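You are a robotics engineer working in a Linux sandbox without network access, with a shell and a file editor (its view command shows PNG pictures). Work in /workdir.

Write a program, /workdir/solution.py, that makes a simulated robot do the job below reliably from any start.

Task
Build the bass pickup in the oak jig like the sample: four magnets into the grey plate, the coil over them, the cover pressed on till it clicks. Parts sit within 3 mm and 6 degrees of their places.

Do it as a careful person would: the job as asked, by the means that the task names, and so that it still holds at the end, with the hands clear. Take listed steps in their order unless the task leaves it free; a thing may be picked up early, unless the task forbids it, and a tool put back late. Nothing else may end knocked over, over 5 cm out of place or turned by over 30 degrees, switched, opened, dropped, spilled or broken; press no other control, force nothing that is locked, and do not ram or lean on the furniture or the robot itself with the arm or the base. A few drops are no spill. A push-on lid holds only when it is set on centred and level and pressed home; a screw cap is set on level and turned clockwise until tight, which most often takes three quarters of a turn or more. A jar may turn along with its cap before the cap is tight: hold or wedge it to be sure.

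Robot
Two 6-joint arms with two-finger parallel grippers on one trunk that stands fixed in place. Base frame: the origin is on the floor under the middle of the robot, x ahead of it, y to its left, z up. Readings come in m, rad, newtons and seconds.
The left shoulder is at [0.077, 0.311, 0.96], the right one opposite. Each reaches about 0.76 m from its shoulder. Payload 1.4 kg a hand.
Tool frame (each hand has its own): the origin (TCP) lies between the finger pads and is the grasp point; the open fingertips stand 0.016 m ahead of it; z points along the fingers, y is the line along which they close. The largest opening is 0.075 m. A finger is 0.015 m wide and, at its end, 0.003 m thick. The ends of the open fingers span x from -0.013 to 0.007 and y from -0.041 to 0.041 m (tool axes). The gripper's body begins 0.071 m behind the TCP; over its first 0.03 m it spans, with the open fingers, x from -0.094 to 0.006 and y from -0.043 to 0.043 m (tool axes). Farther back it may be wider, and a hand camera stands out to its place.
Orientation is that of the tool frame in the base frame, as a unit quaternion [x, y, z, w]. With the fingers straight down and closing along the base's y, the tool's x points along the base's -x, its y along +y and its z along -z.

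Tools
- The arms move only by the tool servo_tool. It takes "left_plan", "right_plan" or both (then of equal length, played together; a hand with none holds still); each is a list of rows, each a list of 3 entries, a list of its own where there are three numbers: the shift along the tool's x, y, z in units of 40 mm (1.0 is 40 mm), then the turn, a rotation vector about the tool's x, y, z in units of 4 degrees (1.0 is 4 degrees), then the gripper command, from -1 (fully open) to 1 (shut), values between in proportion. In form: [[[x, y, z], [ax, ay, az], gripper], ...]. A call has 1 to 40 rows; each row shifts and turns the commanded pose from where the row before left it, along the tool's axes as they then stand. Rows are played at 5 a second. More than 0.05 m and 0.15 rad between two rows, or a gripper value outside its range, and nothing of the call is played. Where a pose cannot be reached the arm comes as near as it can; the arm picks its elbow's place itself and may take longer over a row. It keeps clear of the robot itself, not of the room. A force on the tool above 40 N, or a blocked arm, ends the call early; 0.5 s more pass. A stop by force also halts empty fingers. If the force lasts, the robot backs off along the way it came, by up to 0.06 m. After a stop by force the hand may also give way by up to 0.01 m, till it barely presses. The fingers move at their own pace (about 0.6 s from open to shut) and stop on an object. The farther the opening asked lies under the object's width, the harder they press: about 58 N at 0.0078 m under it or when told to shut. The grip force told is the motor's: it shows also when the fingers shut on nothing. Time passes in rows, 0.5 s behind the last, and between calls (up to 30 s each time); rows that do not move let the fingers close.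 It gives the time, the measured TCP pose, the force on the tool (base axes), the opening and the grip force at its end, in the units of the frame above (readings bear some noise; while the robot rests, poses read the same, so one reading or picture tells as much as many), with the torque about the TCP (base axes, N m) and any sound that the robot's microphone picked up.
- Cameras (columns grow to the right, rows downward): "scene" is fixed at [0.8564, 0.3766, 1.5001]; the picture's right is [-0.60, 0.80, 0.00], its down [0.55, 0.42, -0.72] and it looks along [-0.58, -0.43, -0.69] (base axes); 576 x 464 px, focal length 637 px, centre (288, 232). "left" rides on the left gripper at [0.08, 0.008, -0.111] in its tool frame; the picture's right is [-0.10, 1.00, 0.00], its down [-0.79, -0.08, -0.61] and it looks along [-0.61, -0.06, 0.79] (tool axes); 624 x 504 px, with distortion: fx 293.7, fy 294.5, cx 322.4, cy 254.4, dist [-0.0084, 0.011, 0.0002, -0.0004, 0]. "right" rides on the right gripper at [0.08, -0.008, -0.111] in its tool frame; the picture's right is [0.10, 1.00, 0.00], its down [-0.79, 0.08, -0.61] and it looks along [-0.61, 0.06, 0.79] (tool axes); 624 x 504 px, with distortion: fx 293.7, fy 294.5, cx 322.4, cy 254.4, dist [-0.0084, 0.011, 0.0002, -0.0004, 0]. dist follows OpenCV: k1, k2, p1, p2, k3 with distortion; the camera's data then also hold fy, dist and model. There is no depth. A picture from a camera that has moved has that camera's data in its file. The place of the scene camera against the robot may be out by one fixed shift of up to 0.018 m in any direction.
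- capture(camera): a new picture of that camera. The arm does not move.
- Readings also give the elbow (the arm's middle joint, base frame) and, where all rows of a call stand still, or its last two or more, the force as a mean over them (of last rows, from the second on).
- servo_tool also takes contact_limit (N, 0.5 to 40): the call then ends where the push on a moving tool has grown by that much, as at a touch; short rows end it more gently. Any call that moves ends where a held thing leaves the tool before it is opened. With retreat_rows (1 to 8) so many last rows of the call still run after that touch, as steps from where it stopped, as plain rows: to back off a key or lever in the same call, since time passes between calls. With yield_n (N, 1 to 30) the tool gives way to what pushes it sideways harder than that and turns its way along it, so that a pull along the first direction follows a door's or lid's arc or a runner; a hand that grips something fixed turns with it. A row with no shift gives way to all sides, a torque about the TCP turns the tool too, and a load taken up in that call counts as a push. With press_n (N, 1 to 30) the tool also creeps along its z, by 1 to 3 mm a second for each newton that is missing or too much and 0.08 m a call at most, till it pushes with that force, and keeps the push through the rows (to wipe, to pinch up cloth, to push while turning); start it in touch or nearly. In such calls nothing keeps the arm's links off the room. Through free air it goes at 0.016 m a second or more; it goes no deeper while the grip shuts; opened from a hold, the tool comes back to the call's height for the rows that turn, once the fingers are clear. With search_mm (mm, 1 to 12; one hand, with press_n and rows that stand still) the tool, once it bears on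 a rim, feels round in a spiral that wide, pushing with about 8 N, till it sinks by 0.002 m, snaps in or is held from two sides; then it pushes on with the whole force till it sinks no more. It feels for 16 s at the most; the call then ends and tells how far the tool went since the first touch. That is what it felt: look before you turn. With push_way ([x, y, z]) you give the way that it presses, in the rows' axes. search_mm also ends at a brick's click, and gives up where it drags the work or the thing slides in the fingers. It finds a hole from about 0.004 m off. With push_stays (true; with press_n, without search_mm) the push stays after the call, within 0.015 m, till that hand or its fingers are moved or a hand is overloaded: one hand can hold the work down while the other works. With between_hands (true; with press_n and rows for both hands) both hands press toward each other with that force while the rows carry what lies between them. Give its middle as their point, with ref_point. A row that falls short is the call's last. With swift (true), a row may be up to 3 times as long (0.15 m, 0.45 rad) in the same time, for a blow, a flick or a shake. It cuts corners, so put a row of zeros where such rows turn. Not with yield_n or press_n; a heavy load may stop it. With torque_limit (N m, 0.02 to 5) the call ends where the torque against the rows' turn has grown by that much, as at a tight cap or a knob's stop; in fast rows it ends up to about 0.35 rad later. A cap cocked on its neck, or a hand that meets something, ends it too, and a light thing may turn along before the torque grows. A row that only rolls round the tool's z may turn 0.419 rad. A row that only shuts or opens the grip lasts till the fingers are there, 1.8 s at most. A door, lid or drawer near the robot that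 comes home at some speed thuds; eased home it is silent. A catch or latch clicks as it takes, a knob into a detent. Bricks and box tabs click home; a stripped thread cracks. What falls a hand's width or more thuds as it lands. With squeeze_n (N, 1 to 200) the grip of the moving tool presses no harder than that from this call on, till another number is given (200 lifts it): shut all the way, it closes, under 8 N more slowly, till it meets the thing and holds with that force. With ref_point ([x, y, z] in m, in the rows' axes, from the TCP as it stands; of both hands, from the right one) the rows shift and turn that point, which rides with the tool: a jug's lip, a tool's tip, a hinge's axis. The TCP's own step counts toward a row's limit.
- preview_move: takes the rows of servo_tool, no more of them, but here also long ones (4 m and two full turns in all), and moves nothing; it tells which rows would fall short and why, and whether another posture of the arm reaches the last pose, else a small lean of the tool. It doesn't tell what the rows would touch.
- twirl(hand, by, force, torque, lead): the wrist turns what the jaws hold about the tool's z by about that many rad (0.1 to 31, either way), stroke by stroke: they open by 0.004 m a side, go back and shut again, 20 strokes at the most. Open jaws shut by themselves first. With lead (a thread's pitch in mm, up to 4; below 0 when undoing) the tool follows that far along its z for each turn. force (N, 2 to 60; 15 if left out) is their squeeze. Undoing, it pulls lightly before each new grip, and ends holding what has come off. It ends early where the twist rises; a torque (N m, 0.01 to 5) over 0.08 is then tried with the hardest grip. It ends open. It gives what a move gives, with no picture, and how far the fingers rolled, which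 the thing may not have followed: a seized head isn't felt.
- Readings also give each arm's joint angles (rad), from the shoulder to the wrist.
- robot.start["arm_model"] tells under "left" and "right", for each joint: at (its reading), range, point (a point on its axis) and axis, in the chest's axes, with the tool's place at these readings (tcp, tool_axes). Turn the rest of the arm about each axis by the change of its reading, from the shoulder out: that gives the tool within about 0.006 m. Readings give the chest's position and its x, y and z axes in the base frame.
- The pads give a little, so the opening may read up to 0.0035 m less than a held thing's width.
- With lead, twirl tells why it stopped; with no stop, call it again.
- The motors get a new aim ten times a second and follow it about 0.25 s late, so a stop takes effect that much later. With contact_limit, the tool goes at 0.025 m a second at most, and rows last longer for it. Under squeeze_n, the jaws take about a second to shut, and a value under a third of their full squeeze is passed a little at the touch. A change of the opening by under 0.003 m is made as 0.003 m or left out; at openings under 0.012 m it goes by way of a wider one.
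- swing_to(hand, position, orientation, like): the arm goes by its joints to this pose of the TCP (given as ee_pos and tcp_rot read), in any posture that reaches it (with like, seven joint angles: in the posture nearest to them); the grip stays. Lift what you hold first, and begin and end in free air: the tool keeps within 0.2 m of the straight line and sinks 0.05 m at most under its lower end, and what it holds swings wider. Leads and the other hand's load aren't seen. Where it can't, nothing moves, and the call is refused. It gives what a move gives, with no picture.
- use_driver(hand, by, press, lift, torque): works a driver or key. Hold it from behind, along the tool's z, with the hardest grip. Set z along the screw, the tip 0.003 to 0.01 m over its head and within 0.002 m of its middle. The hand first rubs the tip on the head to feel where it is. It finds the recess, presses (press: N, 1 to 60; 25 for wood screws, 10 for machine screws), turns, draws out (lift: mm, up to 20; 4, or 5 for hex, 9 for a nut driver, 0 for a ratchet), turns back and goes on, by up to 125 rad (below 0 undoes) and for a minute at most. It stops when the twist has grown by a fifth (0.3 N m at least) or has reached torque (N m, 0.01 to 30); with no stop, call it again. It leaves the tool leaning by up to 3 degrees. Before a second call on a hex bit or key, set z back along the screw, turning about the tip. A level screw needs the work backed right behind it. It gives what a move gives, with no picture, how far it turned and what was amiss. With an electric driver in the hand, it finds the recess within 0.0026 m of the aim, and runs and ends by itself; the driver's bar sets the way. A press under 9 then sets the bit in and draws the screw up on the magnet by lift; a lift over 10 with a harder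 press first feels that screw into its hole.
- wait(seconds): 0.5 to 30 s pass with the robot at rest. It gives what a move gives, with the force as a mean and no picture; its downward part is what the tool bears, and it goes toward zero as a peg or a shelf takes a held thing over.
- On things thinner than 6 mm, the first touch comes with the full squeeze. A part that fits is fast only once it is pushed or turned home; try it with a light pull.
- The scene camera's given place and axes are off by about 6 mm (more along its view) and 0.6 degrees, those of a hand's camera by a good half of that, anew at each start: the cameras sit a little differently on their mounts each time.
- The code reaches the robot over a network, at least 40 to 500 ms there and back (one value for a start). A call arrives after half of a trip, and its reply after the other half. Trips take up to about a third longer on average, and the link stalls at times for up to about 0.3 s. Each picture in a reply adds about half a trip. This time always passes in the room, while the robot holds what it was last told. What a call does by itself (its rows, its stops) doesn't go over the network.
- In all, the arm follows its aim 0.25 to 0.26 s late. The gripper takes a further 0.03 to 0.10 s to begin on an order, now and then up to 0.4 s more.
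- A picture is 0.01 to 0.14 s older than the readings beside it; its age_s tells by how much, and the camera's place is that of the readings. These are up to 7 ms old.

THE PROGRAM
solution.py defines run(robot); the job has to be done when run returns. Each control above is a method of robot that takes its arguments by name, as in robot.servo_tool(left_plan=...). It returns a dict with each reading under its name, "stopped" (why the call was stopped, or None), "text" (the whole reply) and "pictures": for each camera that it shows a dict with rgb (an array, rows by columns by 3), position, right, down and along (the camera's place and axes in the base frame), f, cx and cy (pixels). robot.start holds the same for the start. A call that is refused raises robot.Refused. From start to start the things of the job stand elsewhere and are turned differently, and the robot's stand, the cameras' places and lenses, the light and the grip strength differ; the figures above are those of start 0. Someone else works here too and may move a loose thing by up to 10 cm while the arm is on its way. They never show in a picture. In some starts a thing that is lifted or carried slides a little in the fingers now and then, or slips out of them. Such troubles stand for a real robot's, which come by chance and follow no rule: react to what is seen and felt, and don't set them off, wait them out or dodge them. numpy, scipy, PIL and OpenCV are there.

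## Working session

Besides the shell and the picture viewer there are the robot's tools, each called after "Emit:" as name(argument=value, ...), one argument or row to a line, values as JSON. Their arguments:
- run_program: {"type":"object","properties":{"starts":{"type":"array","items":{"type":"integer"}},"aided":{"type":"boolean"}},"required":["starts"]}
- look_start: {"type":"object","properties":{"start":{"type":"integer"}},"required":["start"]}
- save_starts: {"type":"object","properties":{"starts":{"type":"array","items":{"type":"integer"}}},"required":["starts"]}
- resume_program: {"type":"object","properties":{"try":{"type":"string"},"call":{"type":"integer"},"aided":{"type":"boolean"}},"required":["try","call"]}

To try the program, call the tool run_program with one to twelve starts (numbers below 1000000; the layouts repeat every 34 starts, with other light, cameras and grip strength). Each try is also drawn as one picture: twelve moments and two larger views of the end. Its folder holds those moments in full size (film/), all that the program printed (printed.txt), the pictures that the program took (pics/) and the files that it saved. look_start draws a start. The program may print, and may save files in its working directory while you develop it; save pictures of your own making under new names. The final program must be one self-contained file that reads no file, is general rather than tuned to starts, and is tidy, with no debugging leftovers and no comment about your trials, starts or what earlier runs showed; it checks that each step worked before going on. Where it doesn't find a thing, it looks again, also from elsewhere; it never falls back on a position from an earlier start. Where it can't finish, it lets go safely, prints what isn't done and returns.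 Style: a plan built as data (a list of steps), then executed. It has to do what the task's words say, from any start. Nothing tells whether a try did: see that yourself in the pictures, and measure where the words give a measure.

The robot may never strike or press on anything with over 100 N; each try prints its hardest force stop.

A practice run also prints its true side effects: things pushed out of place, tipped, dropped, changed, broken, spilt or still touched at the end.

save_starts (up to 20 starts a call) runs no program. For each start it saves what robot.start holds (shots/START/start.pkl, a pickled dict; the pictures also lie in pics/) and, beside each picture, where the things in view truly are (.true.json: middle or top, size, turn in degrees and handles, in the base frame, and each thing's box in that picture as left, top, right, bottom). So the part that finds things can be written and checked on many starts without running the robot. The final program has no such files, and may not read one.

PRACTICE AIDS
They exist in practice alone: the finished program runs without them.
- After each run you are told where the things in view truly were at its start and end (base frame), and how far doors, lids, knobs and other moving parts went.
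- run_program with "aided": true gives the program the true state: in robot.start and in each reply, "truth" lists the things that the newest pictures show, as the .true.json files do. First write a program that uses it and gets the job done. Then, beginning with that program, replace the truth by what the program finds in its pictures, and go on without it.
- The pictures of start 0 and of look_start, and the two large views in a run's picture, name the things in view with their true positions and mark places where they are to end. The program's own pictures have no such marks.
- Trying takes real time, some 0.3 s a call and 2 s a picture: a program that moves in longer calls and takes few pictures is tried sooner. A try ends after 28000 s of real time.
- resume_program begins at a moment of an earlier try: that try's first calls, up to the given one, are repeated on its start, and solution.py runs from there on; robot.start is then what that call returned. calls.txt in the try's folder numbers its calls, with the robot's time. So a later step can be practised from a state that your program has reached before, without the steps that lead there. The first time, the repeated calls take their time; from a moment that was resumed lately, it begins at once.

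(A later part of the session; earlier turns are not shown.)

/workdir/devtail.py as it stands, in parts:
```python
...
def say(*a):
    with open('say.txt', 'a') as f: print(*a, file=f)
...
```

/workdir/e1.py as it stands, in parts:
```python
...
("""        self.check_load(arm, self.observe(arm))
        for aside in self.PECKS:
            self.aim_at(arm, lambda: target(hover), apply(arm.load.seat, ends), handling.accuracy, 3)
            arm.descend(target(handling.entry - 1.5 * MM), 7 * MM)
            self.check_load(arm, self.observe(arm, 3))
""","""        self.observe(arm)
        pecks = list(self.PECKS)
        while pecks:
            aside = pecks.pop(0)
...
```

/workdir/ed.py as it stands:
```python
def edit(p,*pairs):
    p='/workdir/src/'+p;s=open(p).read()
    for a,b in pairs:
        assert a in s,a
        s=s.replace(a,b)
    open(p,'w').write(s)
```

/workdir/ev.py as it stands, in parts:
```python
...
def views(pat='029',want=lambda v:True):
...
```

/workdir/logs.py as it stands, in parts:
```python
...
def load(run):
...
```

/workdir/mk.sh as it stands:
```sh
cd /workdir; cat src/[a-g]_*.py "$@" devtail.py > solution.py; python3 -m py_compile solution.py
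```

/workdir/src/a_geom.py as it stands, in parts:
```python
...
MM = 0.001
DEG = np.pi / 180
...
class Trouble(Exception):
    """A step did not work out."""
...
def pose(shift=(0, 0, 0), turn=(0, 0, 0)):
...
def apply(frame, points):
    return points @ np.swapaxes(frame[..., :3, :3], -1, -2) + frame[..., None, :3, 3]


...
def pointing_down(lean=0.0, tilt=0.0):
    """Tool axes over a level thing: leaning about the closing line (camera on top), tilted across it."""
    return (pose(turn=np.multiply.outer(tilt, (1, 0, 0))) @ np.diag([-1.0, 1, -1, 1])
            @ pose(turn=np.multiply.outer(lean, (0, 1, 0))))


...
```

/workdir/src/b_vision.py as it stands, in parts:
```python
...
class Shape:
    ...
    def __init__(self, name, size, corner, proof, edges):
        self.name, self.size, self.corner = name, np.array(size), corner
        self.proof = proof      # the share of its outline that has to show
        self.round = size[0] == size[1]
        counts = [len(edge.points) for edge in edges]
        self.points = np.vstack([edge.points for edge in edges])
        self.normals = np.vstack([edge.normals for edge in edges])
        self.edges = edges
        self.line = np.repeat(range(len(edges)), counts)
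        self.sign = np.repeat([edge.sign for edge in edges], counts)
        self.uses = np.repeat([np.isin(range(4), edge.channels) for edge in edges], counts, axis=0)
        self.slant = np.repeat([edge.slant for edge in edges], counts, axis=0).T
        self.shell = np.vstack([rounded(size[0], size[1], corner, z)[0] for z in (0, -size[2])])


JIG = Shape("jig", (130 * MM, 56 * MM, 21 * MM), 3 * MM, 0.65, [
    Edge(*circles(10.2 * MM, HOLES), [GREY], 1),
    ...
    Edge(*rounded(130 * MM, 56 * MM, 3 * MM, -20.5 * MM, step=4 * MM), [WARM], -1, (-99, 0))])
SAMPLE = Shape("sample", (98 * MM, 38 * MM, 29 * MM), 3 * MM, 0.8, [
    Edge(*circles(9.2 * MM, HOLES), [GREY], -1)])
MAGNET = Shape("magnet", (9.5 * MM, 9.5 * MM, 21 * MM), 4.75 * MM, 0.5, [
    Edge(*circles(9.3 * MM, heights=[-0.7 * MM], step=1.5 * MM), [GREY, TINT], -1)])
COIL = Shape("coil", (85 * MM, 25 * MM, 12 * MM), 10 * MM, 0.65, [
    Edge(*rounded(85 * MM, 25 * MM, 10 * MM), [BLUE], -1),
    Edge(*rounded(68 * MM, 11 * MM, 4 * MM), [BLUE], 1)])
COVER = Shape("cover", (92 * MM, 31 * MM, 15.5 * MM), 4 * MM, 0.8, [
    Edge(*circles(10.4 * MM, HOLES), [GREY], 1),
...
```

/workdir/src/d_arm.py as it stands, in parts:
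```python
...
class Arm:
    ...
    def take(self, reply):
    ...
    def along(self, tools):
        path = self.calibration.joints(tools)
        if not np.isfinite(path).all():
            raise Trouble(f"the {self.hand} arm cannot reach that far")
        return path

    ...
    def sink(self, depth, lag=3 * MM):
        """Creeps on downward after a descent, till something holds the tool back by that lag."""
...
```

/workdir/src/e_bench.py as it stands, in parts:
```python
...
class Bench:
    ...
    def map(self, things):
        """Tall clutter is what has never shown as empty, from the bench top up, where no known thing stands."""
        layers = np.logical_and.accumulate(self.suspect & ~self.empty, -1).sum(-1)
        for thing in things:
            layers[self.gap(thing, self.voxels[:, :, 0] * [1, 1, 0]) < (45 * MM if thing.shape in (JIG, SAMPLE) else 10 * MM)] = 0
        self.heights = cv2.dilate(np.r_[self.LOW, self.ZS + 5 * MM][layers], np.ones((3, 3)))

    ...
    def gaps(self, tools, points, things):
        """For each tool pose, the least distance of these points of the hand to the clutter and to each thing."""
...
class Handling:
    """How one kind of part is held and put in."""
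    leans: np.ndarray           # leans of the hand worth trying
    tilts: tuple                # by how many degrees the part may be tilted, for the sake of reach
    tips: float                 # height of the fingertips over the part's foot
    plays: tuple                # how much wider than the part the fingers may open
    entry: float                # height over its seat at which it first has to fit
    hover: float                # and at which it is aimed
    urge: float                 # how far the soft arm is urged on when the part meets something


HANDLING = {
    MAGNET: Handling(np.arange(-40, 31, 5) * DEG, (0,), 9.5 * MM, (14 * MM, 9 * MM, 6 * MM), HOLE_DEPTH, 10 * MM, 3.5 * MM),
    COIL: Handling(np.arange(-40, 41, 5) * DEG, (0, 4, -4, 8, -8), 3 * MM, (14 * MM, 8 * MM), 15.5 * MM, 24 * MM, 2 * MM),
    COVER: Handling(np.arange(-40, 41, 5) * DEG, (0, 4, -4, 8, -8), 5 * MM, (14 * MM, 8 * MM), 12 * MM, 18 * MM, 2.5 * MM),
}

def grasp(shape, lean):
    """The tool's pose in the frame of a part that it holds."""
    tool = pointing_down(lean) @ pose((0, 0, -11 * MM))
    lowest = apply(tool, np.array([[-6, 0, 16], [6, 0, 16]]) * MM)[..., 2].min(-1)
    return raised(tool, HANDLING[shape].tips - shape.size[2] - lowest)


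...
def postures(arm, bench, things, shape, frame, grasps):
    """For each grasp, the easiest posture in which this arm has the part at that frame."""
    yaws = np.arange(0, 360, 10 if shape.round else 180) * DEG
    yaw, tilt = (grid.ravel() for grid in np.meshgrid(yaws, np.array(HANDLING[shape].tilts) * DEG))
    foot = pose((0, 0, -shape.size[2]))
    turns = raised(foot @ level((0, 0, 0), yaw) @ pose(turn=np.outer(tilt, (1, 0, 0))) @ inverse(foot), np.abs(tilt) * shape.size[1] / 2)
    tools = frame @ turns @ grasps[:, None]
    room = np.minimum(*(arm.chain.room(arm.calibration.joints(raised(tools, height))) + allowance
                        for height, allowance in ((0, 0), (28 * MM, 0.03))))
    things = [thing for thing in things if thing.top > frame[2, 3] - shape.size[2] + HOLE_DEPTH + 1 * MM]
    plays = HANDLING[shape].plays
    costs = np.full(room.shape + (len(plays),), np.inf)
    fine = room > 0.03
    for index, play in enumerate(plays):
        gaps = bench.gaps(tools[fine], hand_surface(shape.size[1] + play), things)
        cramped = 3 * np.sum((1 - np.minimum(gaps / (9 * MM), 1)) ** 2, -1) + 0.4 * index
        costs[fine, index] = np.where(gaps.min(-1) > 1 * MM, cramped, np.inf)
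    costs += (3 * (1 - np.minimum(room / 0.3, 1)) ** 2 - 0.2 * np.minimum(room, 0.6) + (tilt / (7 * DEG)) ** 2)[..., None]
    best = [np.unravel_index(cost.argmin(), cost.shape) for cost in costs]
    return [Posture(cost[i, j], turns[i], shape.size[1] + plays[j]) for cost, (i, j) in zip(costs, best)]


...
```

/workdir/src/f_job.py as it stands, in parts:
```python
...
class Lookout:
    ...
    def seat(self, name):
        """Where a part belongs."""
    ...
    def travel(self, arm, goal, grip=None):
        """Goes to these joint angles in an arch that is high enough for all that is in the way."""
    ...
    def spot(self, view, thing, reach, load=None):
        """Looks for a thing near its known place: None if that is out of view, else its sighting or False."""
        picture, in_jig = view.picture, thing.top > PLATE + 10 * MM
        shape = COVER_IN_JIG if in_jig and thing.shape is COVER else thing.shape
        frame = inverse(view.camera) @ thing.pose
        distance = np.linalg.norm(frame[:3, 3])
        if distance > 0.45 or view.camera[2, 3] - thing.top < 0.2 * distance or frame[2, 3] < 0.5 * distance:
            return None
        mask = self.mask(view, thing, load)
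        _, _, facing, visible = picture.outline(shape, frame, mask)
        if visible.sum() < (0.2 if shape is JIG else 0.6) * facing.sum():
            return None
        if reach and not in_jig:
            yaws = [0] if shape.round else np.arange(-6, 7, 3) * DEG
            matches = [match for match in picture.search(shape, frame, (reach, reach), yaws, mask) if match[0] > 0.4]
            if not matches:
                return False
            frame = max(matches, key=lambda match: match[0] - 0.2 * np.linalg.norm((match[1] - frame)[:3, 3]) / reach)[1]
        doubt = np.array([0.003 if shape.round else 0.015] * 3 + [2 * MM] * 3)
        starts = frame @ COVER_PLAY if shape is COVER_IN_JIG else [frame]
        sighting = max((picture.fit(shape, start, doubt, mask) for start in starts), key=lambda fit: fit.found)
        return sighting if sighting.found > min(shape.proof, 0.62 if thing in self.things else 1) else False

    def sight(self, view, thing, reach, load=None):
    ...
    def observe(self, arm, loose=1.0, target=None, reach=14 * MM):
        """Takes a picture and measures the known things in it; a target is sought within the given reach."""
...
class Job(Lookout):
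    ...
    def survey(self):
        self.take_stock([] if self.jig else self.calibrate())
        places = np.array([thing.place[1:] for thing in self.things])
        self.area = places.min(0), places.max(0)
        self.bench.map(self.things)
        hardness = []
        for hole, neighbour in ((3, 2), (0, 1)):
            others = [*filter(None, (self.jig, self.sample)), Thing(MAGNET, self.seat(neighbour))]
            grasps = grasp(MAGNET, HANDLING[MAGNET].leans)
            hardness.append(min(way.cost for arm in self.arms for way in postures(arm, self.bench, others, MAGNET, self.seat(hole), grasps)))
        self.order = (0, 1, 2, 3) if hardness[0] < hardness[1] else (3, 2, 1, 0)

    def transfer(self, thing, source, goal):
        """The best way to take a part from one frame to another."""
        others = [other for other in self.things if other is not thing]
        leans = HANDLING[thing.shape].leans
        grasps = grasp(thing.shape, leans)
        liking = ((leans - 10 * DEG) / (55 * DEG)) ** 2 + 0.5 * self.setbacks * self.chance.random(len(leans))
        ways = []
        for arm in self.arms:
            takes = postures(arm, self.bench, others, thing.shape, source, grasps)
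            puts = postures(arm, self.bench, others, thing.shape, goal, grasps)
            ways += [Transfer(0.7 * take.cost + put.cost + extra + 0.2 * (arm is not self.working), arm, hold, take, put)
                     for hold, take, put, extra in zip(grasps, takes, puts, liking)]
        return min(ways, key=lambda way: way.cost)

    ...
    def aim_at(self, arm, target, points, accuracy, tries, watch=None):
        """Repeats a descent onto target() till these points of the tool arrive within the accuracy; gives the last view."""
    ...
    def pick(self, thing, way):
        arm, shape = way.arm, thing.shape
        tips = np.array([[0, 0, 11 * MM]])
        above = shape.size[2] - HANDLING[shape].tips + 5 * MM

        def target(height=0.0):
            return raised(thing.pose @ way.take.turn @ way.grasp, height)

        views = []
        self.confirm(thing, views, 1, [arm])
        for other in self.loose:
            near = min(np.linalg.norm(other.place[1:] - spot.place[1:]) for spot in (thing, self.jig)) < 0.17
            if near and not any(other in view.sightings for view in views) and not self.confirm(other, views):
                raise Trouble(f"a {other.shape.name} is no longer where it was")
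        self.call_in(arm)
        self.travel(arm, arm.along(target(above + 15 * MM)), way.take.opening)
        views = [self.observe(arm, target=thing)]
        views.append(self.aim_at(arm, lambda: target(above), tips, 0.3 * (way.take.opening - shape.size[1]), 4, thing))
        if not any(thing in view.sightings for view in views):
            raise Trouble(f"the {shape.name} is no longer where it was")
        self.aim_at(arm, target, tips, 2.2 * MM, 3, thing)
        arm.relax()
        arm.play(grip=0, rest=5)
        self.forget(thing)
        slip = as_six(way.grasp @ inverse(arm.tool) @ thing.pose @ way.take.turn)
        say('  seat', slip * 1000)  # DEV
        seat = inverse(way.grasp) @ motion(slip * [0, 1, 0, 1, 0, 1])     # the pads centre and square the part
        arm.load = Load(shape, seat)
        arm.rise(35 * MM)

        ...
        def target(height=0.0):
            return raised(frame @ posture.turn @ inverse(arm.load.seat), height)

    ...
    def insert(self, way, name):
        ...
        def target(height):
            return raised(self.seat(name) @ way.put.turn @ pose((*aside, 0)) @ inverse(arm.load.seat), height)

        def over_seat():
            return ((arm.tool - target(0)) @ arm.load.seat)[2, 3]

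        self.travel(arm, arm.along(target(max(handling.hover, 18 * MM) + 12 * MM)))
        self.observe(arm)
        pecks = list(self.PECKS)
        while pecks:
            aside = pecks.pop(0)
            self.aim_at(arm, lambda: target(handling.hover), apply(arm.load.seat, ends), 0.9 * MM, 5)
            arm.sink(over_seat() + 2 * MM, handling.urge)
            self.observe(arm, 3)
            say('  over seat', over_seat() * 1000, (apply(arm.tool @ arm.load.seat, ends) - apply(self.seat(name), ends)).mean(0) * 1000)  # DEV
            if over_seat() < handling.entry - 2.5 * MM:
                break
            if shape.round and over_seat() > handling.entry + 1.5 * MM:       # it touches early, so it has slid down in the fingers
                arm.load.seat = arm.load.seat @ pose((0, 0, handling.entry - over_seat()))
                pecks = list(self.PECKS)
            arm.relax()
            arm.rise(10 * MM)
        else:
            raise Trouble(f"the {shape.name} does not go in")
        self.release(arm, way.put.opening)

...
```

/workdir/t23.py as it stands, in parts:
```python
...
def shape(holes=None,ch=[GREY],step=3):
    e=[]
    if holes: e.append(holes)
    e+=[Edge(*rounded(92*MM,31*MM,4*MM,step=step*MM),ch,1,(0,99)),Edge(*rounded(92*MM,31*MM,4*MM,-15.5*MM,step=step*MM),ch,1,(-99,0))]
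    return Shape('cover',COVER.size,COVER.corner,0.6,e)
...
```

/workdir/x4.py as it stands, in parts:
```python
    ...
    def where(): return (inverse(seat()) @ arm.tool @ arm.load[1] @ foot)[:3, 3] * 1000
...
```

View /workdir/view/a.png

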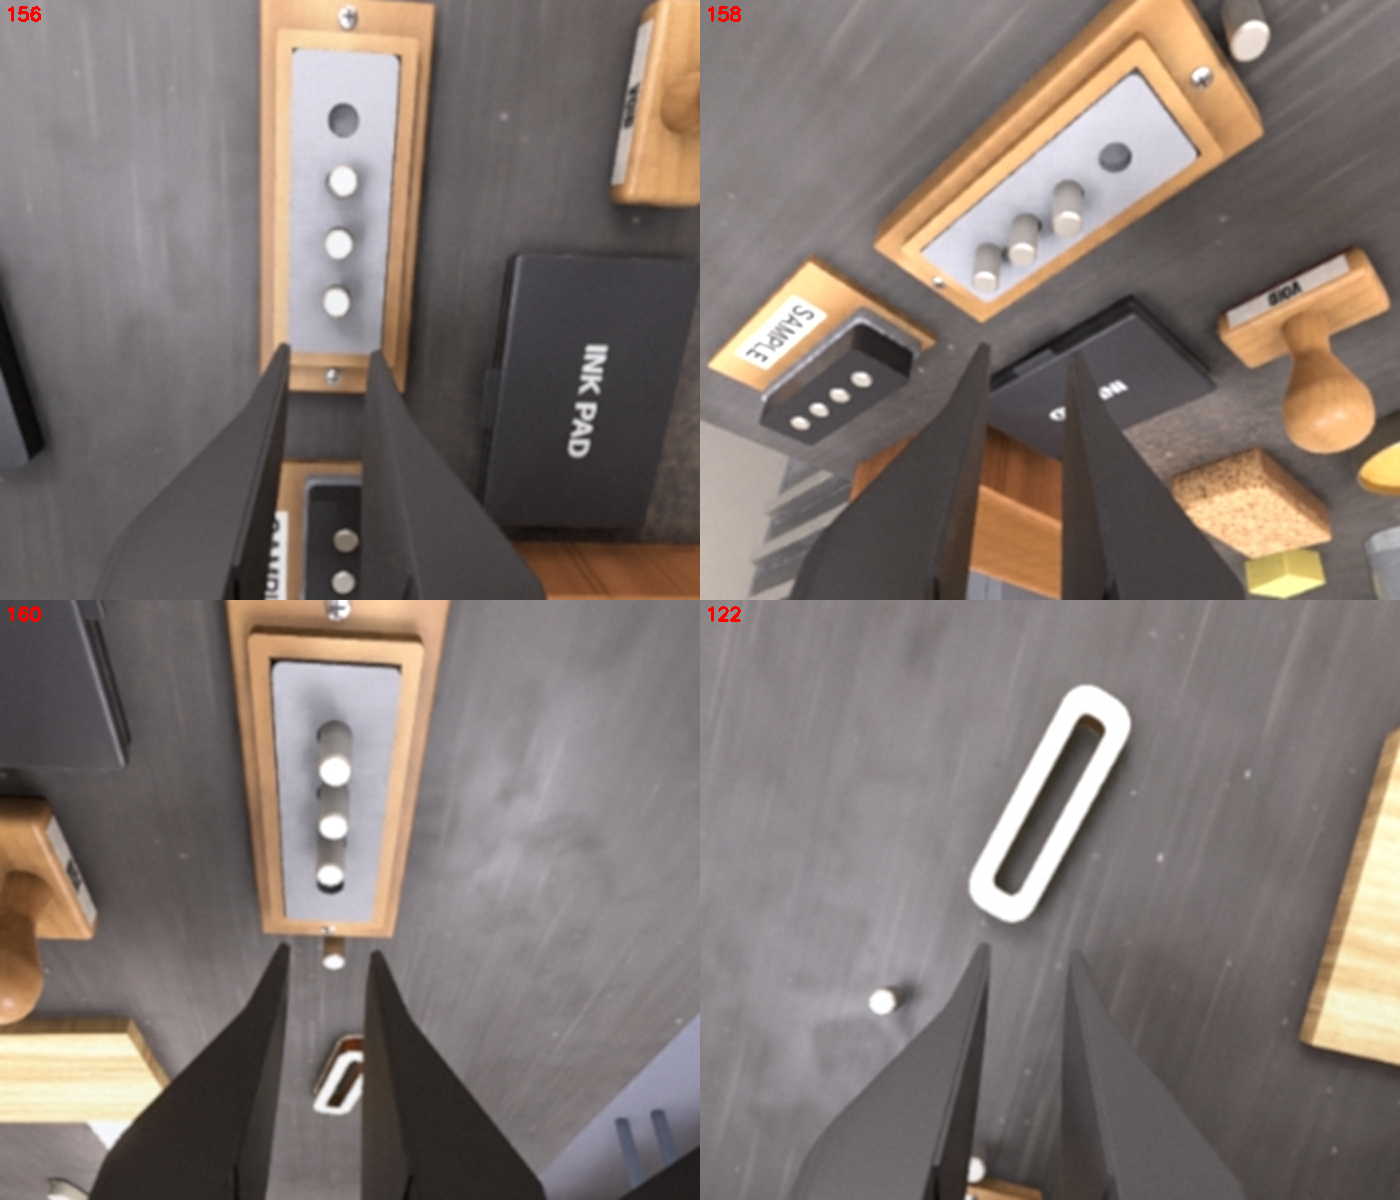

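```bash
cd /workdir && n=$(grep -n "^FIT coil" runs/033_start218/say.txt | head -1 | cut -d: -f1); sed -n "$n,$((n+62))p" runs/033_start218/say.txt | grep -v "^     \(jig\|sample\|magnet\|cover\)" | sed 's/ magnet \[[^]]*\] y[-0-9]* t[0-9]*//g; s/ plate.*//' | cut -c1-150
```

```text
FIT coil coil right cost 0.30 0.02 -0.12 lean -25 yaws 91 88 tilt 0 0 0.039 0.039
   #195 t=364.6 servo r 10  [0.4767, 0.0359, 0.9095] F [-7.5, -2.8, -1.6] op 0.0198 0.0 
   #196 capture right
       coil seen 1.00 found 1.00 ok dc 4.8 [-0.4 -0.8  0.7 -1.  -0.3 -0.7] [ 91.2 459.2  56.4]
   #197 t=367.5 servo r 8  [0.3846, 0.1346, 0.9192] F [-7.5, -6.8, -2.4] op 0.0198 0.0 
   #198 capture right
       cover seen 1.00 found 0.93 ok dc -72.6 [ 0.3  3.9 -1.2 -0.2  0.7  0.1] [134.  360.8 149.1]
   #199 t=374.2 servo r 28  [0.4603, 0.0826, 0.8561] F [0.6, 1.1, 1.6] op 0.0389 0.1 
   #200 capture right
       coil seen 1.00 found 0.98 ok dc -9.6 [ 0.5  4.  -2.7 -0.   0.5 -0.8] [ 91.2 459.2  56.4]
       cover seen 0.82 found 1.00 ok dc 4.1 [-1.9  7.9 -4.5 -1.  -0.2 -0.3] [134.  360.9 149. ]
   #201 t=375.6 servo r 2  [0.4632, 0.0783, 0.8649] F [2.8, 2.5, -2.1] op 0.0389 0.1 
   #202 t=377.7 servo r 7  [0.4627, 0.0821, 0.8439] F [1.0, 0.4, 1.2] op 0.0389 0.1 
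   #203 capture right
     TRUE coil [506, 26, 806] y-87 t0
  aim [ 1.48 -1.29 -2.1 ] 1.48 [  5.59  16.88   6.24 -11.82   6.05   3.01]
   #204 t=379.3 servo r 3  [0.4653, 0.0785, 0.8728] F [-2.1, -1.1, -2.1] op 0.0389 0.0 
   #205 t=381.3 servo r 7  [0.46, 0.0828, 0.8446] F [3.0, 1.2, 1.5] op 0.0389 0.0 
   #206 capture right
  aim [-1.53 -0.16 -0.95] 1.5299999999999998 [ 8.02 14.98  4.71 -8.85  7.24  5.35]
   #207 t=382.7 servo r 2  [0.4631, 0.0806, 0.855] F [14.1, 11.5, 0.1] op 0.0389 0.0 
   #208 t=384.8 servo r 7  [0.4608, 0.0844, 0.8349] F [1.4, 0.1, 2.9] op 0.0389 0.1 
   #209 capture right
  aim [-0.21  1.6   3.61] 1.6 [  7.43  13.72   6.34 -11.56   6.93   5.62]
   #210 t=386.3 servo r 3  [0.4621, 0.0806, 0.8548] F [-3.2, -2.2, -3.6] op 0.0389 0.0 
   #211 t=388.4 servo r 7  [0.4602, 0.0835, 0.8304] F [2.0, 1.3, 1.9] op 0.0389 0.0 
   #212 capture right
  aim [-1.65  1.15 -1.  ] 1.65 [  5.82  16.37   9.65 -14.4    6.36   3.92]
   #213 t=389.5 swing r 0  [0.4602, 0.0833, 0.8303] F [-0.6, -1.7, -1.2] op 0.0389 0.1 
   #214 t=391.4 servo r 5  [0.4605, 0.083, 0.8302] F [-1.4, 1.0, -1.2] op 0.0 42.4 
  seat [-0.47 -0.99  0.18 -1.01 -0.86  1.13]
   #215 t=393.5 servo r 7  [0.461, 0.0805, 0.8622] F [-0.4, 0.0, -3.6] op 0.0 42.3 
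   #216 t=394.4 swing r 0  [0.4603, 0.0809, 0.8622] F [-3.5, -2.5, -1.2] op 0.0 41.9 
TROUBLE the coil is not in the fingers
   #217 t=395.3 swing r 0  [0.4592, 0.0818, 0.8622] F [2.3, 1.4, 2.4] op 0.0 41.9 
   #218 t=396.9 servo r 4  [0.4599, 0.0812, 0.8624] F [-0.5, -0.5, 1.0] op 0.02 0.0 
   #219 t=399.0 servo r 7  [0.46, 0.0812, 0.901] F [-9.0, -6.8, -2.0] op 0.02 0.0 
   #220 t=406.0 servo r 30  [0.4865, -0.1472, 0.9038] F [6.5, 1.7, -0.6] op 0.02 0.2 
   #221 capture right
       jig seen 0.69 found 0.94 ok dc -8.2 [-14.4 -12.1   2.2   0.2   0.   -0.3] [  87.7  471.7 -114.2]
       sample seen 0.75 found 0.94 ok dc 3.9 [  1.5  -3.1 -13.7   0.1  -0.1  -0.2] [  87.6  472.3 -264.7]
       magnet seen 1.00 found 1.00 ok dc 3.9 [-0.   0.  -0.   0.2  0.3  0.5] [  87.7  470.5 -142. ]
       magnet seen 1.00 found 1.00 ok dc 4.8 [-0.   0.  -0.   0.1  0.1  0.6] [  87.7  470.7 -123.2]
       magnet seen 1.00 found 1.00 ok dc 4.6 [-0.   0.  -0.  -0.   0.1  0.6] [  87.7  471.5 -104.8]
       magnet seen 1.00 found 0.92 ok dc 7.5 [-0.  -0.  -0.  -0.5  0.1  0.7] [ 87.7 472.6 -85.2]
   #222 t=409.4 servo r 10  [0.4846, -0.0921, 0.9202] F [-7.0, -3.6, -2.8] op 0.02 0.0 
   #223 capture right
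       jig seen 0.72 found 1.00 ok dc 1.9 [-13.3 -14.8   1.4   0.4  -0.    1. ] [  87.6  471.7 -114.2]
       magnet seen 1.00 found 0.83 ok dc 4.6 [ 0.  -0.1 -0.   0.1 -0.1  0.2] [  87.7  470.4 -142. ]
       magnet seen 1.00 found 0.67 ok dc 4.9 [ 0.  -0.1 -0.  -0.1 -0.2  0.2] [  87.7  470.7 -123.2]
       magnet seen 1.00 found 0.71 ok dc 4.9 [ 0.  -0.1 -0.  -0.1 -0.2  0.3] [  87.7  471.5 -104.9]
       magnet seen 1.00 found 0.71 ok dc 8.7 [ 0.  -0.1 -0.  -0.5 -0.   0.4] [ 87.7 472.5 -85.2]
   #224 t=418.0 servo r 36  [0.4836, -0.0902, 0.9203] F [1.9, 0.3, 0.2] op 0.02 0.1 
   #225 capture right
       jig seen 0.72 found 0.93 ok dc 6.1 [-12.6  -7.1  -3.8  -1.4  -0.2  -0.8] [  87.7  471.8 -113.9]
       magnet seen 1.00 found 1.00 ok dc 10.7 [ 0.  -0.  -0.  -0.8 -0.4  0.4] [  87.7  470.7 -141.5]
       magnet seen 1.00 found 1.00 ok dc 11.8 [-0.   0.  -0.  -0.8 -0.4  0.2] [  87.7  471.  -122.7]
       magnet seen 1.00 found 0.79 ok dc 5.3 [-0.   0.  -0.  -0.4 -0.1  0.1] [  87.7  471.8 -104.5]
       magnet seen 1.00 found 0.96 ok dc 9.1 [-0.   0.1 -0.  -0.7 -0.1  0. ] [ 87.7 472.9 -84.8]
   #226 t=426.3 servo r 34  [0.3834, 0.1307, 0.9139] F [-5.6, -5.4, -0.5] op 0.02 0.1 
   #227 capture right
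       cover seen 1.00 found 0.92 ok dc -0.6 [-0.4  7.9  0.5 -0.3  1.1 -0.1] [134.  361.  149.2]
hints coil [(1.32, [92.0, 498.0, 11.0])]
```

```bash
cd /workdir && cat > t30.py <<'EOF'
import glob,re,sys,collections
# first confirm sighting after a 'hints' line
out=collections.defaultdict(list)
for d in sorted(glob.glob('runs/03[0-3]_start*'))+sorted(glob.glob('runs/029_start*')):
    L=open(d+'/say.txt').read().split('\n')
    for i,l in enumerate(L):
        m=re.match(r'hints (\w+) \[\(([\d.]+), \[(.*)\]\)',l)
        if not m or float(m[2])<0.3: continue
        p=[float(x) for x in m[3].split(',')]
        res=None
        for k in L[i+1:i+40]:
            if k.startswith(('hints','STEP')): break
            a=re.match(r'\s+(\w+) seen ([\d.]+) found ([\d.]+) (\w+).*\[\s*(\S+)\s+(\S+)\s+(\S+?)\s*\]$',k)
            if a and a[1]==m[1] and abs(float(a[6])-p[1])<25 and abs(float(a[7])-p[2])<25 and a[4]=='ok':
                res=float(a[3]);break
        out[m[1]].append((res,float(m[2]),d[5:],p[1:]))
for k,v in out.items():
    print(k,len(v),'unconfirmed',sum(r[0] is None for r in v))
    print('  ',sorted([r for r in v if r[0] is not None])[:9])
    print('  low ratings',sorted(v,key=lambda r:r[1])[:8])
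EOF
python3 t30.py; grep -n "def bright_disc" -A14 src/b_vision.py; sed -n 262,272p src/f_job.py
```

```text
sample 36 unconfirmed 0
   [(1.0, 1.82, '029_start141', [531.0, -316.0]), (1.0, 2.02, '032_start220', [491.0, -253.0]), (1.0, 2.16, '031_start217', [490.0, -255.0]), (1.0, 2.17, '031_start220', [494.0, -253.0]), (1.0, 2.35, '031_start218', [477.0, -262.0]), (1.0, 2.44, '032_start218', [479.0, -261.0]), (1.0, 2.47, '033_start218', [480.0, -260.0]), (1.0, 2.48, '029_start159', [590.0, -301.0]), (1.0, 2.53, '029_start156', [600.0, -242.0])]
  low ratings [(1.0, 1.82, '029_start141', [531.0, -316.0]), (1.0, 2.02, '032_start220', [491.0, -253.0]), (1.0, 2.16, '031_start217', [490.0, -255.0]), (1.0, 2.17, '031_start220', [494.0, -253.0]), (1.0, 2.35, '031_start218', [477.0, -262.0]), (1.0, 2.44, '032_start218', [479.0, -261.0]), (1.0, 2.47, '033_start218', [480.0, -260.0]), (1.0, 2.48, '029_start159', [590.0, -301.0])]
coil 81 unconfirmed 42
   [(0.99, 3.55, '031_start208', [453.0, 80.0]), (0.99, 4.07, '031_start217', [390.0, -107.0]), (0.99, 4.33, '029_start136', [446.0, -52.0]), (1.0, 1.32, '033_start218', [498.0, 11.0]), (1.0, 1.92, '031_start219', [489.0, 297.0]), (1.0, 1.98, '032_start222', [460.0, 196.0]), (1.0, 2.0, '033_start228', [460.0, 139.0]), (1.0, 2.02, '033_start222', [466.0, 190.0]), (1.0, 2.03, '032_start222', [466.0, 190.0])]
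  low ratings [(None, 0.3, '029_start157', [548.0, 35.0]), (None, 0.3, '029_start157', [548.0, 24.0]), (None, 0.31, '032_start222', [547.0, -70.0]), (None, 0.31, '032_start222', [547.0, -70.0]), (None, 0.31, '032_start222', [547.0, -71.0]), (None, 0.34, '029_start157', [548.0, 35.0]), (None, 0.42, '029_start157', [561.0, -99.0]), (None, 0.42, '029_start157', [561.0, -99.0])]
cover 36 unconfirmed 0
   [(0.82, 2.48, '031_start220', [478.0, 75.0]), (0.85, 2.4, '032_start220', [477.0, 75.0]), (0.85, 3.39, '029_start141', [519.0, -61.0]), (0.86, 3.94, '031_start219', [454.0, 58.0]), (0.88, 1.9, '032_start210', [461.0, 248.0]), (0.88, 2.55, '030_start201', [332.0, 29.0]), (0.88, 3.94, '032_start215', [343.0, -223.0]), (0.89, 1.87, '031_start210', [461.0, 248.0]), (0.89, 2.54, '031_start217', [385.0, 71.0])]
  low ratings [(0.9, 1.85, '029_start136', [460.0, 173.0]), (0.89, 1.87, '031_start210', [461.0, 248.0]), (0.88, 1.9, '032_start210', [461.0, 248.0]), (0.91, 2.01, '031_start211', [493.0, 145.0]), (0.93, 2.24, '033_start218', [357.0, 150.0]), (0.92, 2.26, '032_start218', [358.0, 149.0]), (0.96, 2.26, '029_start146', [455.0, 125.0]), (0.92, 2.27, '031_start206', [424.0, 142.0])]
magnet 149 unconfirmed 0
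   [(0.62, 0.31, '033_start228', [623.0, -150.0]), (0.62, 0.31, '033_start228', [648.0, -145.0]), (0.62, 0.32, '032_start222', [682.0, -138.0]), (0.75, 0.48, '029_start157', [669.0, -47.0]), (0.75, 0.51, '033_start228', [631.0, -151.0]), (0.96, 3.39, '031_start213', [598.0, 117.0]), (0.96, 3.46, '031_start210', [434.0, -73.0]), (0.96, 3.74, '031_start218', [384.0, -61.0]), (0.96, 4.22, '029_start166', [517.0, 15.0])]
  low ratings [(0.62, 0.31, '033_start228', [623.0, -150.0]), (0.62, 0.31, '033_start228', [648.0, -145.0]), (0.62, 0.32, '032_start222', [682.0, -138.0]), (0.75, 0.48, '029_start157', [669.0, -47.0]), (0.75, 0.51, '033_start228', [631.0, -151.0]), (1.0, 2.17, '029_start156', [507.0, 149.0]), (1.0, 2.4, '033_start226', [363.0, 52.0]), (1.0, 2.43, '029_start139', [433.0, 125.0])]
213:    def bright_disc(self, frame):
214-        """Whether an evenly bright spot lies here on an evenly darker ground, as a magnet's end does on the bench."""
215-        inner, outer = self.shades(frame, 1 * MM, 2.5 * MM), self.shades(frame, 7.5 * MM, 10 * MM)
216-        step = np.median(inner) - np.median(outer)
217-        return step > 0.2 * np.median(outer) and np.percentile(inner, 10) - np.percentile(outer, 90) > 0.65 * step
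218-
219-    def search(self, shape, frame, half, yaws, mask, scales=(1.0,), cell=1.25 * MM):
220-        """Slides a shape's top outline over the plane of `frame`; gives (score, pose, scale), best first."""
221-        pad = int(0.6 * shape.size[0] / cell) + 3
222-        xs, ys = (np.arange(-n, n + 1) * cell for n in np.round(np.array(half) / cell).astype(int) + pad)
223-        pixels = self.project(apply(frame, np.stack(np.broadcast_arrays(xs, ys[:, None], 0.0), -1)))
224-        free = 1 - self.sample(mask, pixels, 1, cv2.INTER_NEAREST).astype(np.float32)
225-        if not free.any():
226-            return []
227-        top = np.flatnonzero((shape.points[:, 2] > -1 * MM) & (shape.sign != 0))
            else:
                self.loose.append(thing)

    def shows_seated(self, view, thing):
        """Whether a part shows in its seat; a magnet's end has to be about as bright as those of its neighbours."""
        if not self.sight(view, thing, 0):
            return False
        ends = [np.median(view.picture.shades(inverse(view.camera) @ other.pose, 1 * MM, 2.5 * MM))
                for other in (thing, *self.put.values()) if other.shape is MAGNET and other in view.sightings]
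        return thing.shape is not MAGNET or ends[0] > 0.55 * max(ends)
```

```bash
cd /workdir && cat > e34.py <<'EOF'
from ed import edit
edit('src/b_vision.py',
 ('''        self.proof = proof      # the share of its outline that has to show
''','''        self.proof = proof      # the share of its outline that has to show where it is expected
'''),
 ('21 * MM), 3 * MM, 0.65, [','21 * MM), 3 * MM, 0.62, ['),
 ('29 * MM), 3 * MM, 0.8, [','29 * MM), 3 * MM, 0.62, ['),
 ('12 * MM), 10 * MM, 0.65, [','12 * MM), 10 * MM, 0.62, ['),
 ('15.5 * MM), 4 * MM, 0.8, [','15.5 * MM), 4 * MM, 0.62, ['))
edit('src/f_job.py',
 ('''        return sighting if sighting.found > min(shape.proof, 0.62 if thing in self.things else 1) else False
''','''        proof = shape.proof if in_jig or thing in self.things else 0.86 if shape.round else 0.78
        return sighting if sighting.found > proof else False
'''),
 ('''            grasps = grasp(MAGNET, HANDLING[MAGNET].leans)
''','''            grasps = grasp(MAGNET, HANDLING[MAGNET].leans, 0)
'''),
 ('''        leans = HANDLING[thing.shape].leans
        grasps = grasp(thing.shape, leans)
        liking = ((leans - 10 * DEG) / (55 * DEG)) ** 2 + 0.5 * self.setbacks * self.chance.random(len(leans))
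''','''        leans, shifts = (grid.ravel() for grid in np.meshgrid(HANDLING[thing.shape].leans, HANDLING[thing.shape].shifts))
        grasps = grasp(thing.shape, leans, shifts)
        liking = ((leans - 10 * DEG) / (55 * DEG)) ** 2 + (shifts / (3 * MM)) ** 2 + 0.5 * self.setbacks * self.chance.random(len(leans))
'''),
 ('''        views = [self.observe(arm, target=thing)]
        views.append(self.aim_at(arm, lambda: target(above), tips, 0.3 * (way.take.opening - shape.size[1]), 4, thing))
        if not any(thing in view.sightings for view in views):
            raise Trouble(f"the {shape.name} is no longer where it was")
''','''        self.observe(arm, target=thing)
        if thing not in self.aim_at(arm, lambda: target(above), tips, 0.3 * (way.take.opening - shape.size[1]), 4, thing).sightings:
            say('  second look')  # DEV
            self.travel(arm, arm.along(target(above + 15 * MM)))
            if thing not in self.observe(arm, target=thing).sightings:
                raise Trouble(f"the {shape.name} is no longer where it was")
'''),
 ('''        pecks = list(self.PECKS)
        while pecks:
            aside = pecks.pop(0)
            self.aim_at(arm, lambda: target(handling.hover), apply(arm.load.seat, ends), 0.9 * MM, 5)
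            arm.sink(over_seat() + 2 * MM, handling.urge)
''','''        for aside in self.PECKS:
            self.aim_at(arm, lambda: target(handling.hover), apply(arm.load.seat, ends), 0.9 * MM, 5)
            last = np.inf
            while 2 * MM < over_seat() < last - 1 * MM and abs(over_seat() - handling.entry) > 2.5 * MM:    # a joint may only have stuck
                last = over_seat()
                arm.sink(last + 2 * MM, handling.urge)
'''),
 ('''            if shape.round and over_seat() > handling.entry + 1.5 * MM:       # it touches early, so it has slid down in the fingers
                arm.load.seat = arm.load.seat @ pose((0, 0, handling.entry - over_seat()))
                pecks = list(self.PECKS)
''',''))
edit('src/e_bench.py',
 ('''    tilts: tuple  ''','''    shifts: tuple               # how far off its middle the fingers may take it
    tilts: tuple  '''),
 ('31, 5) * DEG, (0,), 9.5','31, 5) * DEG, (0, 3 * MM, -3 * MM), (0,), 9.5'),
 ('COIL: Handling(np.arange(-40, 41, 5) * DEG, (0, 4','COIL: Handling(np.arange(-40, 41, 5) * DEG, (0,), (0, 4'),
 ('COVER: Handling(np.arange(-40, 41, 5) * DEG, (0, 4','COVER: Handling(np.arange(-40, 41, 5) * DEG, (0,), (0, 4'),
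 ('def grasp(shape, lean):','def grasp(shape, lean, shift):'),
 ('tool = pointing_down(lean) @ pose((0, 0, -11 * MM))','tool = pose(np.outer(shift, (1, 0, 0))) @ pointing_down(lean) @ pose((0, 0, -11 * MM))'),
 ('np.where(gaps.min(-1) > 1 * MM, cramped, np.inf)','np.where(gaps.min(-1) > 0, cramped + 2 * (gaps.min(-1) < 1 * MM), np.inf)'))
EOF
python3 e34.py; sed -n '/def insert/,/def fit/p' src/f_job.py; sed -n 60,147p src/a_geom.py
```

```text
    def insert(self, way, name):
        """Lowers the part that the hand holds into its seat, and lets go."""
        arm, shape = way.arm, way.arm.load.shape
        handling = HANDLING[shape]
        ends = np.array([[-1, 0, 0], [1, 0, 0]]) * (0 if shape.round else HOLES[-1]) - [0, 0, shape.size[2]]
        aside = np.zeros(2)

        def target(height):
            return raised(self.seat(name) @ way.put.turn @ pose((*aside, 0)) @ inverse(arm.load.seat), height)

        def over_seat():
            return ((arm.tool - target(0)) @ arm.load.seat)[2, 3]

        self.travel(arm, arm.along(target(max(handling.hover, 18 * MM) + 12 * MM)))
        self.observe(arm)
        pecks = list(self.PECKS)
        while pecks:
            aside = pecks.pop(0)
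            self.aim_at(arm, lambda: target(handling.hover), apply(arm.load.seat, ends), 0.9 * MM, 5)
            arm.sink(over_seat() + 2 * MM, handling.urge)
            self.observe(arm, 3)
            say('  over seat', over_seat() * 1000, (apply(arm.tool @ arm.load.seat, ends) - apply(self.seat(name), ends)).mean(0) * 1000)  # DEV
            if over_seat() < handling.entry - 2.5 * MM:
                break
            if shape.round and over_seat() > handling.entry + 1.5 * MM:       # it touches early, so it has slid down in the fingers
                arm.load.seat = arm.load.seat @ pose((0, 0, handling.entry - over_seat()))
                pecks = list(self.PECKS)
            arm.relax()
            arm.rise(10 * MM)
        else:
            raise Trouble(f"the {shape.name} does not go in")
        self.release(arm, way.put.opening)

    def fit(self, name):


def skew(vector):
    return np.cross(np.eye(3), vector[..., None, :])


def adjoint(frame):
    """Carries a small motion from the axes of a frame into those of its parent."""
    out = np.zeros(frame.shape[:-2] + (6, 6))
    out[..., :3, :3] = out[..., 3:, 3:] = frame[..., :3, :3]
    out[..., 3:, :3] = skew(frame[..., :3, 3]) @ frame[..., :3, :3]
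    return out


def level(place, yaw=0.0):
    return pose(place, np.multiply.outer(yaw, (0, 0, 1)))


def raised(frame, height):
    return pose(np.multiply.outer(height, (0, 0, 1))) @ frame


def yaw_of(frame):
    return np.arctan2(frame[..., 1, 0], frame[..., 0, 0])


def pointing_down(lean=0.0, tilt=0.0):
    """Tool axes over a level thing: leaning about the closing line (camera on top), tilted across it."""
    return (pose(turn=np.multiply.outer(tilt, (1, 0, 0))) @ np.diag([-1.0, 1, -1, 1])
            @ pose(turn=np.multiply.outer(lean, (0, 1, 0))))


class Chain:
    """The nominal kinematics of one arm."""

    USED = [0, 1, 3, 4, 5, 6]

    def __init__(self, model, origin):
        self.zero = np.array(model["at"])[self.USED]
        self.low, self.high = np.array(model["range"])[self.USED].T
        axes = np.array(model["axis"])[self.USED]
        axes /= np.linalg.norm(axes, axis=1, keepdims=True)
        self.points = np.array(model["point"])[self.USED] + origin
        self.screws = np.c_[axes, np.cross(self.points, axes)]
        self.spins = np.zeros((6, 4, 4))
        self.spins[:, :3, :3], self.spins[:, :3, 3] = skew(axes), self.screws[:, 3:]
        self.tool = pose(np.array(model["tcp"]) + origin,
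                         Rotation.from_matrix(np.array(model["tool_axes"]).T).as_rotvec())

    def links(self, joints):
        """How each link has moved from where the model gives it."""
        angle = (joints - self.zero)[..., None, None]
        own = np.eye(4) + np.sin(angle) * self.spins + (1 - np.cos(angle)) * (self.spins @ self.spins)
        return np.stack(list(itertools.accumulate(np.moveaxis(own, -3, 0), np.matmul)), -3)

    def forward(self, joints):
        return self.links(joints)[..., -1, :, :] @ self.tool

    def jacobian(self, joints):
        """The tool's pose, and its motion in its own axes for a turn of each joint."""
        links = self.links(joints)
        tool = links[..., -1, :, :] @ self.tool
        columns = adjoint(inverse(tool)[..., None, :, :] @ links) @ self.screws[..., None]
        return tool, np.swapaxes(columns[..., 0], -1, -2)

    def solve(self, target, joints=None):
        """Joint angles for a pose, elbow up; NaN where it is out of reach."""
        if joints is None:
            wrist = apply(target, np.array([[-0.043, 0, -0.13]]))[..., 0, :2] - self.points[0, :2]
            bearing = np.arctan2(wrist[..., 1], wrist[..., 0])
            roll = (bearing - np.arctan2(-target[..., 0, 1], target[..., 1, 1]) + np.pi) % (2 * np.pi) - np.pi
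            joints = np.stack(np.broadcast_arrays(bearing, 0.8, 1.5, 0.9, np.pi / 2, roll), -1)
        for _ in range(25):
            tool, slope = self.jacobian(joints)
            miss = as_six(inverse(tool) @ target)
            if np.abs(miss).max() < 1e-6:
                break
            back = np.swapaxes(slope, -1, -2)
            step = np.linalg.solve(back @ slope + 1e-6 * np.eye(6), back @ miss[..., None])[..., 0]
            joints = joints + step / np.maximum(1, np.abs(step).max(-1, keepdims=True) / 0.4)
        return np.where(np.abs(miss).max(-1, keepdims=True) < 1e-4, joints, np.nan)

    def room(self, joints, elbow=0.62):
        """How far the worst joint is from its end; a nearly straight elbow counts as an end."""
        low = np.maximum(self.low, [-9, -9, elbow, -9, 0.5, -9])
        high = np.minimum(self.high, [9, 9, 9, 9, 2.64, 9])
        return np.nan_to_num(np.minimum(joints - low, high - joints).min(-1), nan=-1.0)
Traceback (most recent call last):
  File "/workdir/e34.py", line 2, in <module>
    edit('src/b_vision.py',
    ~~~~^^^^^^^^^^^^^^^^^^^
  File "/workdir/ed.py", line 2, in edit
    p='/workdir/src/'+p;s=open(p).read()
                          ~~~~^^^
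FileNotFoundError: [Errno 2] No such file or directory: '/workdir/src/src/b_vision.py'
```

```bash
cd /workdir && sed -i "s#edit('src/#edit('#" e34.py && python3 e34.py && sh mk.sh && cat > q1.py <<'EOF'
import time
m=[t for t in job.loose if t.shape is MAGNET][0]
job.bench.map(job.things)
t=time.time();w=job.transfer(m,m.pose,job.seat(3));print(time.time()-t,w.cost,w.arm.hand,w.take.cost,w.put.cost,w.grasp.round(4))
EOF
python3 replay.py 033_start223 60 q1.py; grep "^FIT\|^direct" rp/say.txt
```

```text
log ends
cpu 35.5
2.05961012840271 -0.13274388644523935 right -0.1105207596607004 -0.06364381749266644 [[-0.97  0.   -0.26  0.  ]
 [ 0.    1.    0.    0.  ]
 [ 0.26  0.   -0.97  0.01]
 [ 0.    0.    0.    1.  ]]
direct [0.05, 0.07, 2.48, 0.08]
FIT magnet 0 right cost 0.05 -0.11 -0.07 lean 10 yaws 130 133 tilt 0 0 0.0235 0.0235
```

```bash
cd /workdir && cp solution.py old/sol_034.py
```

```text
(no output)
```

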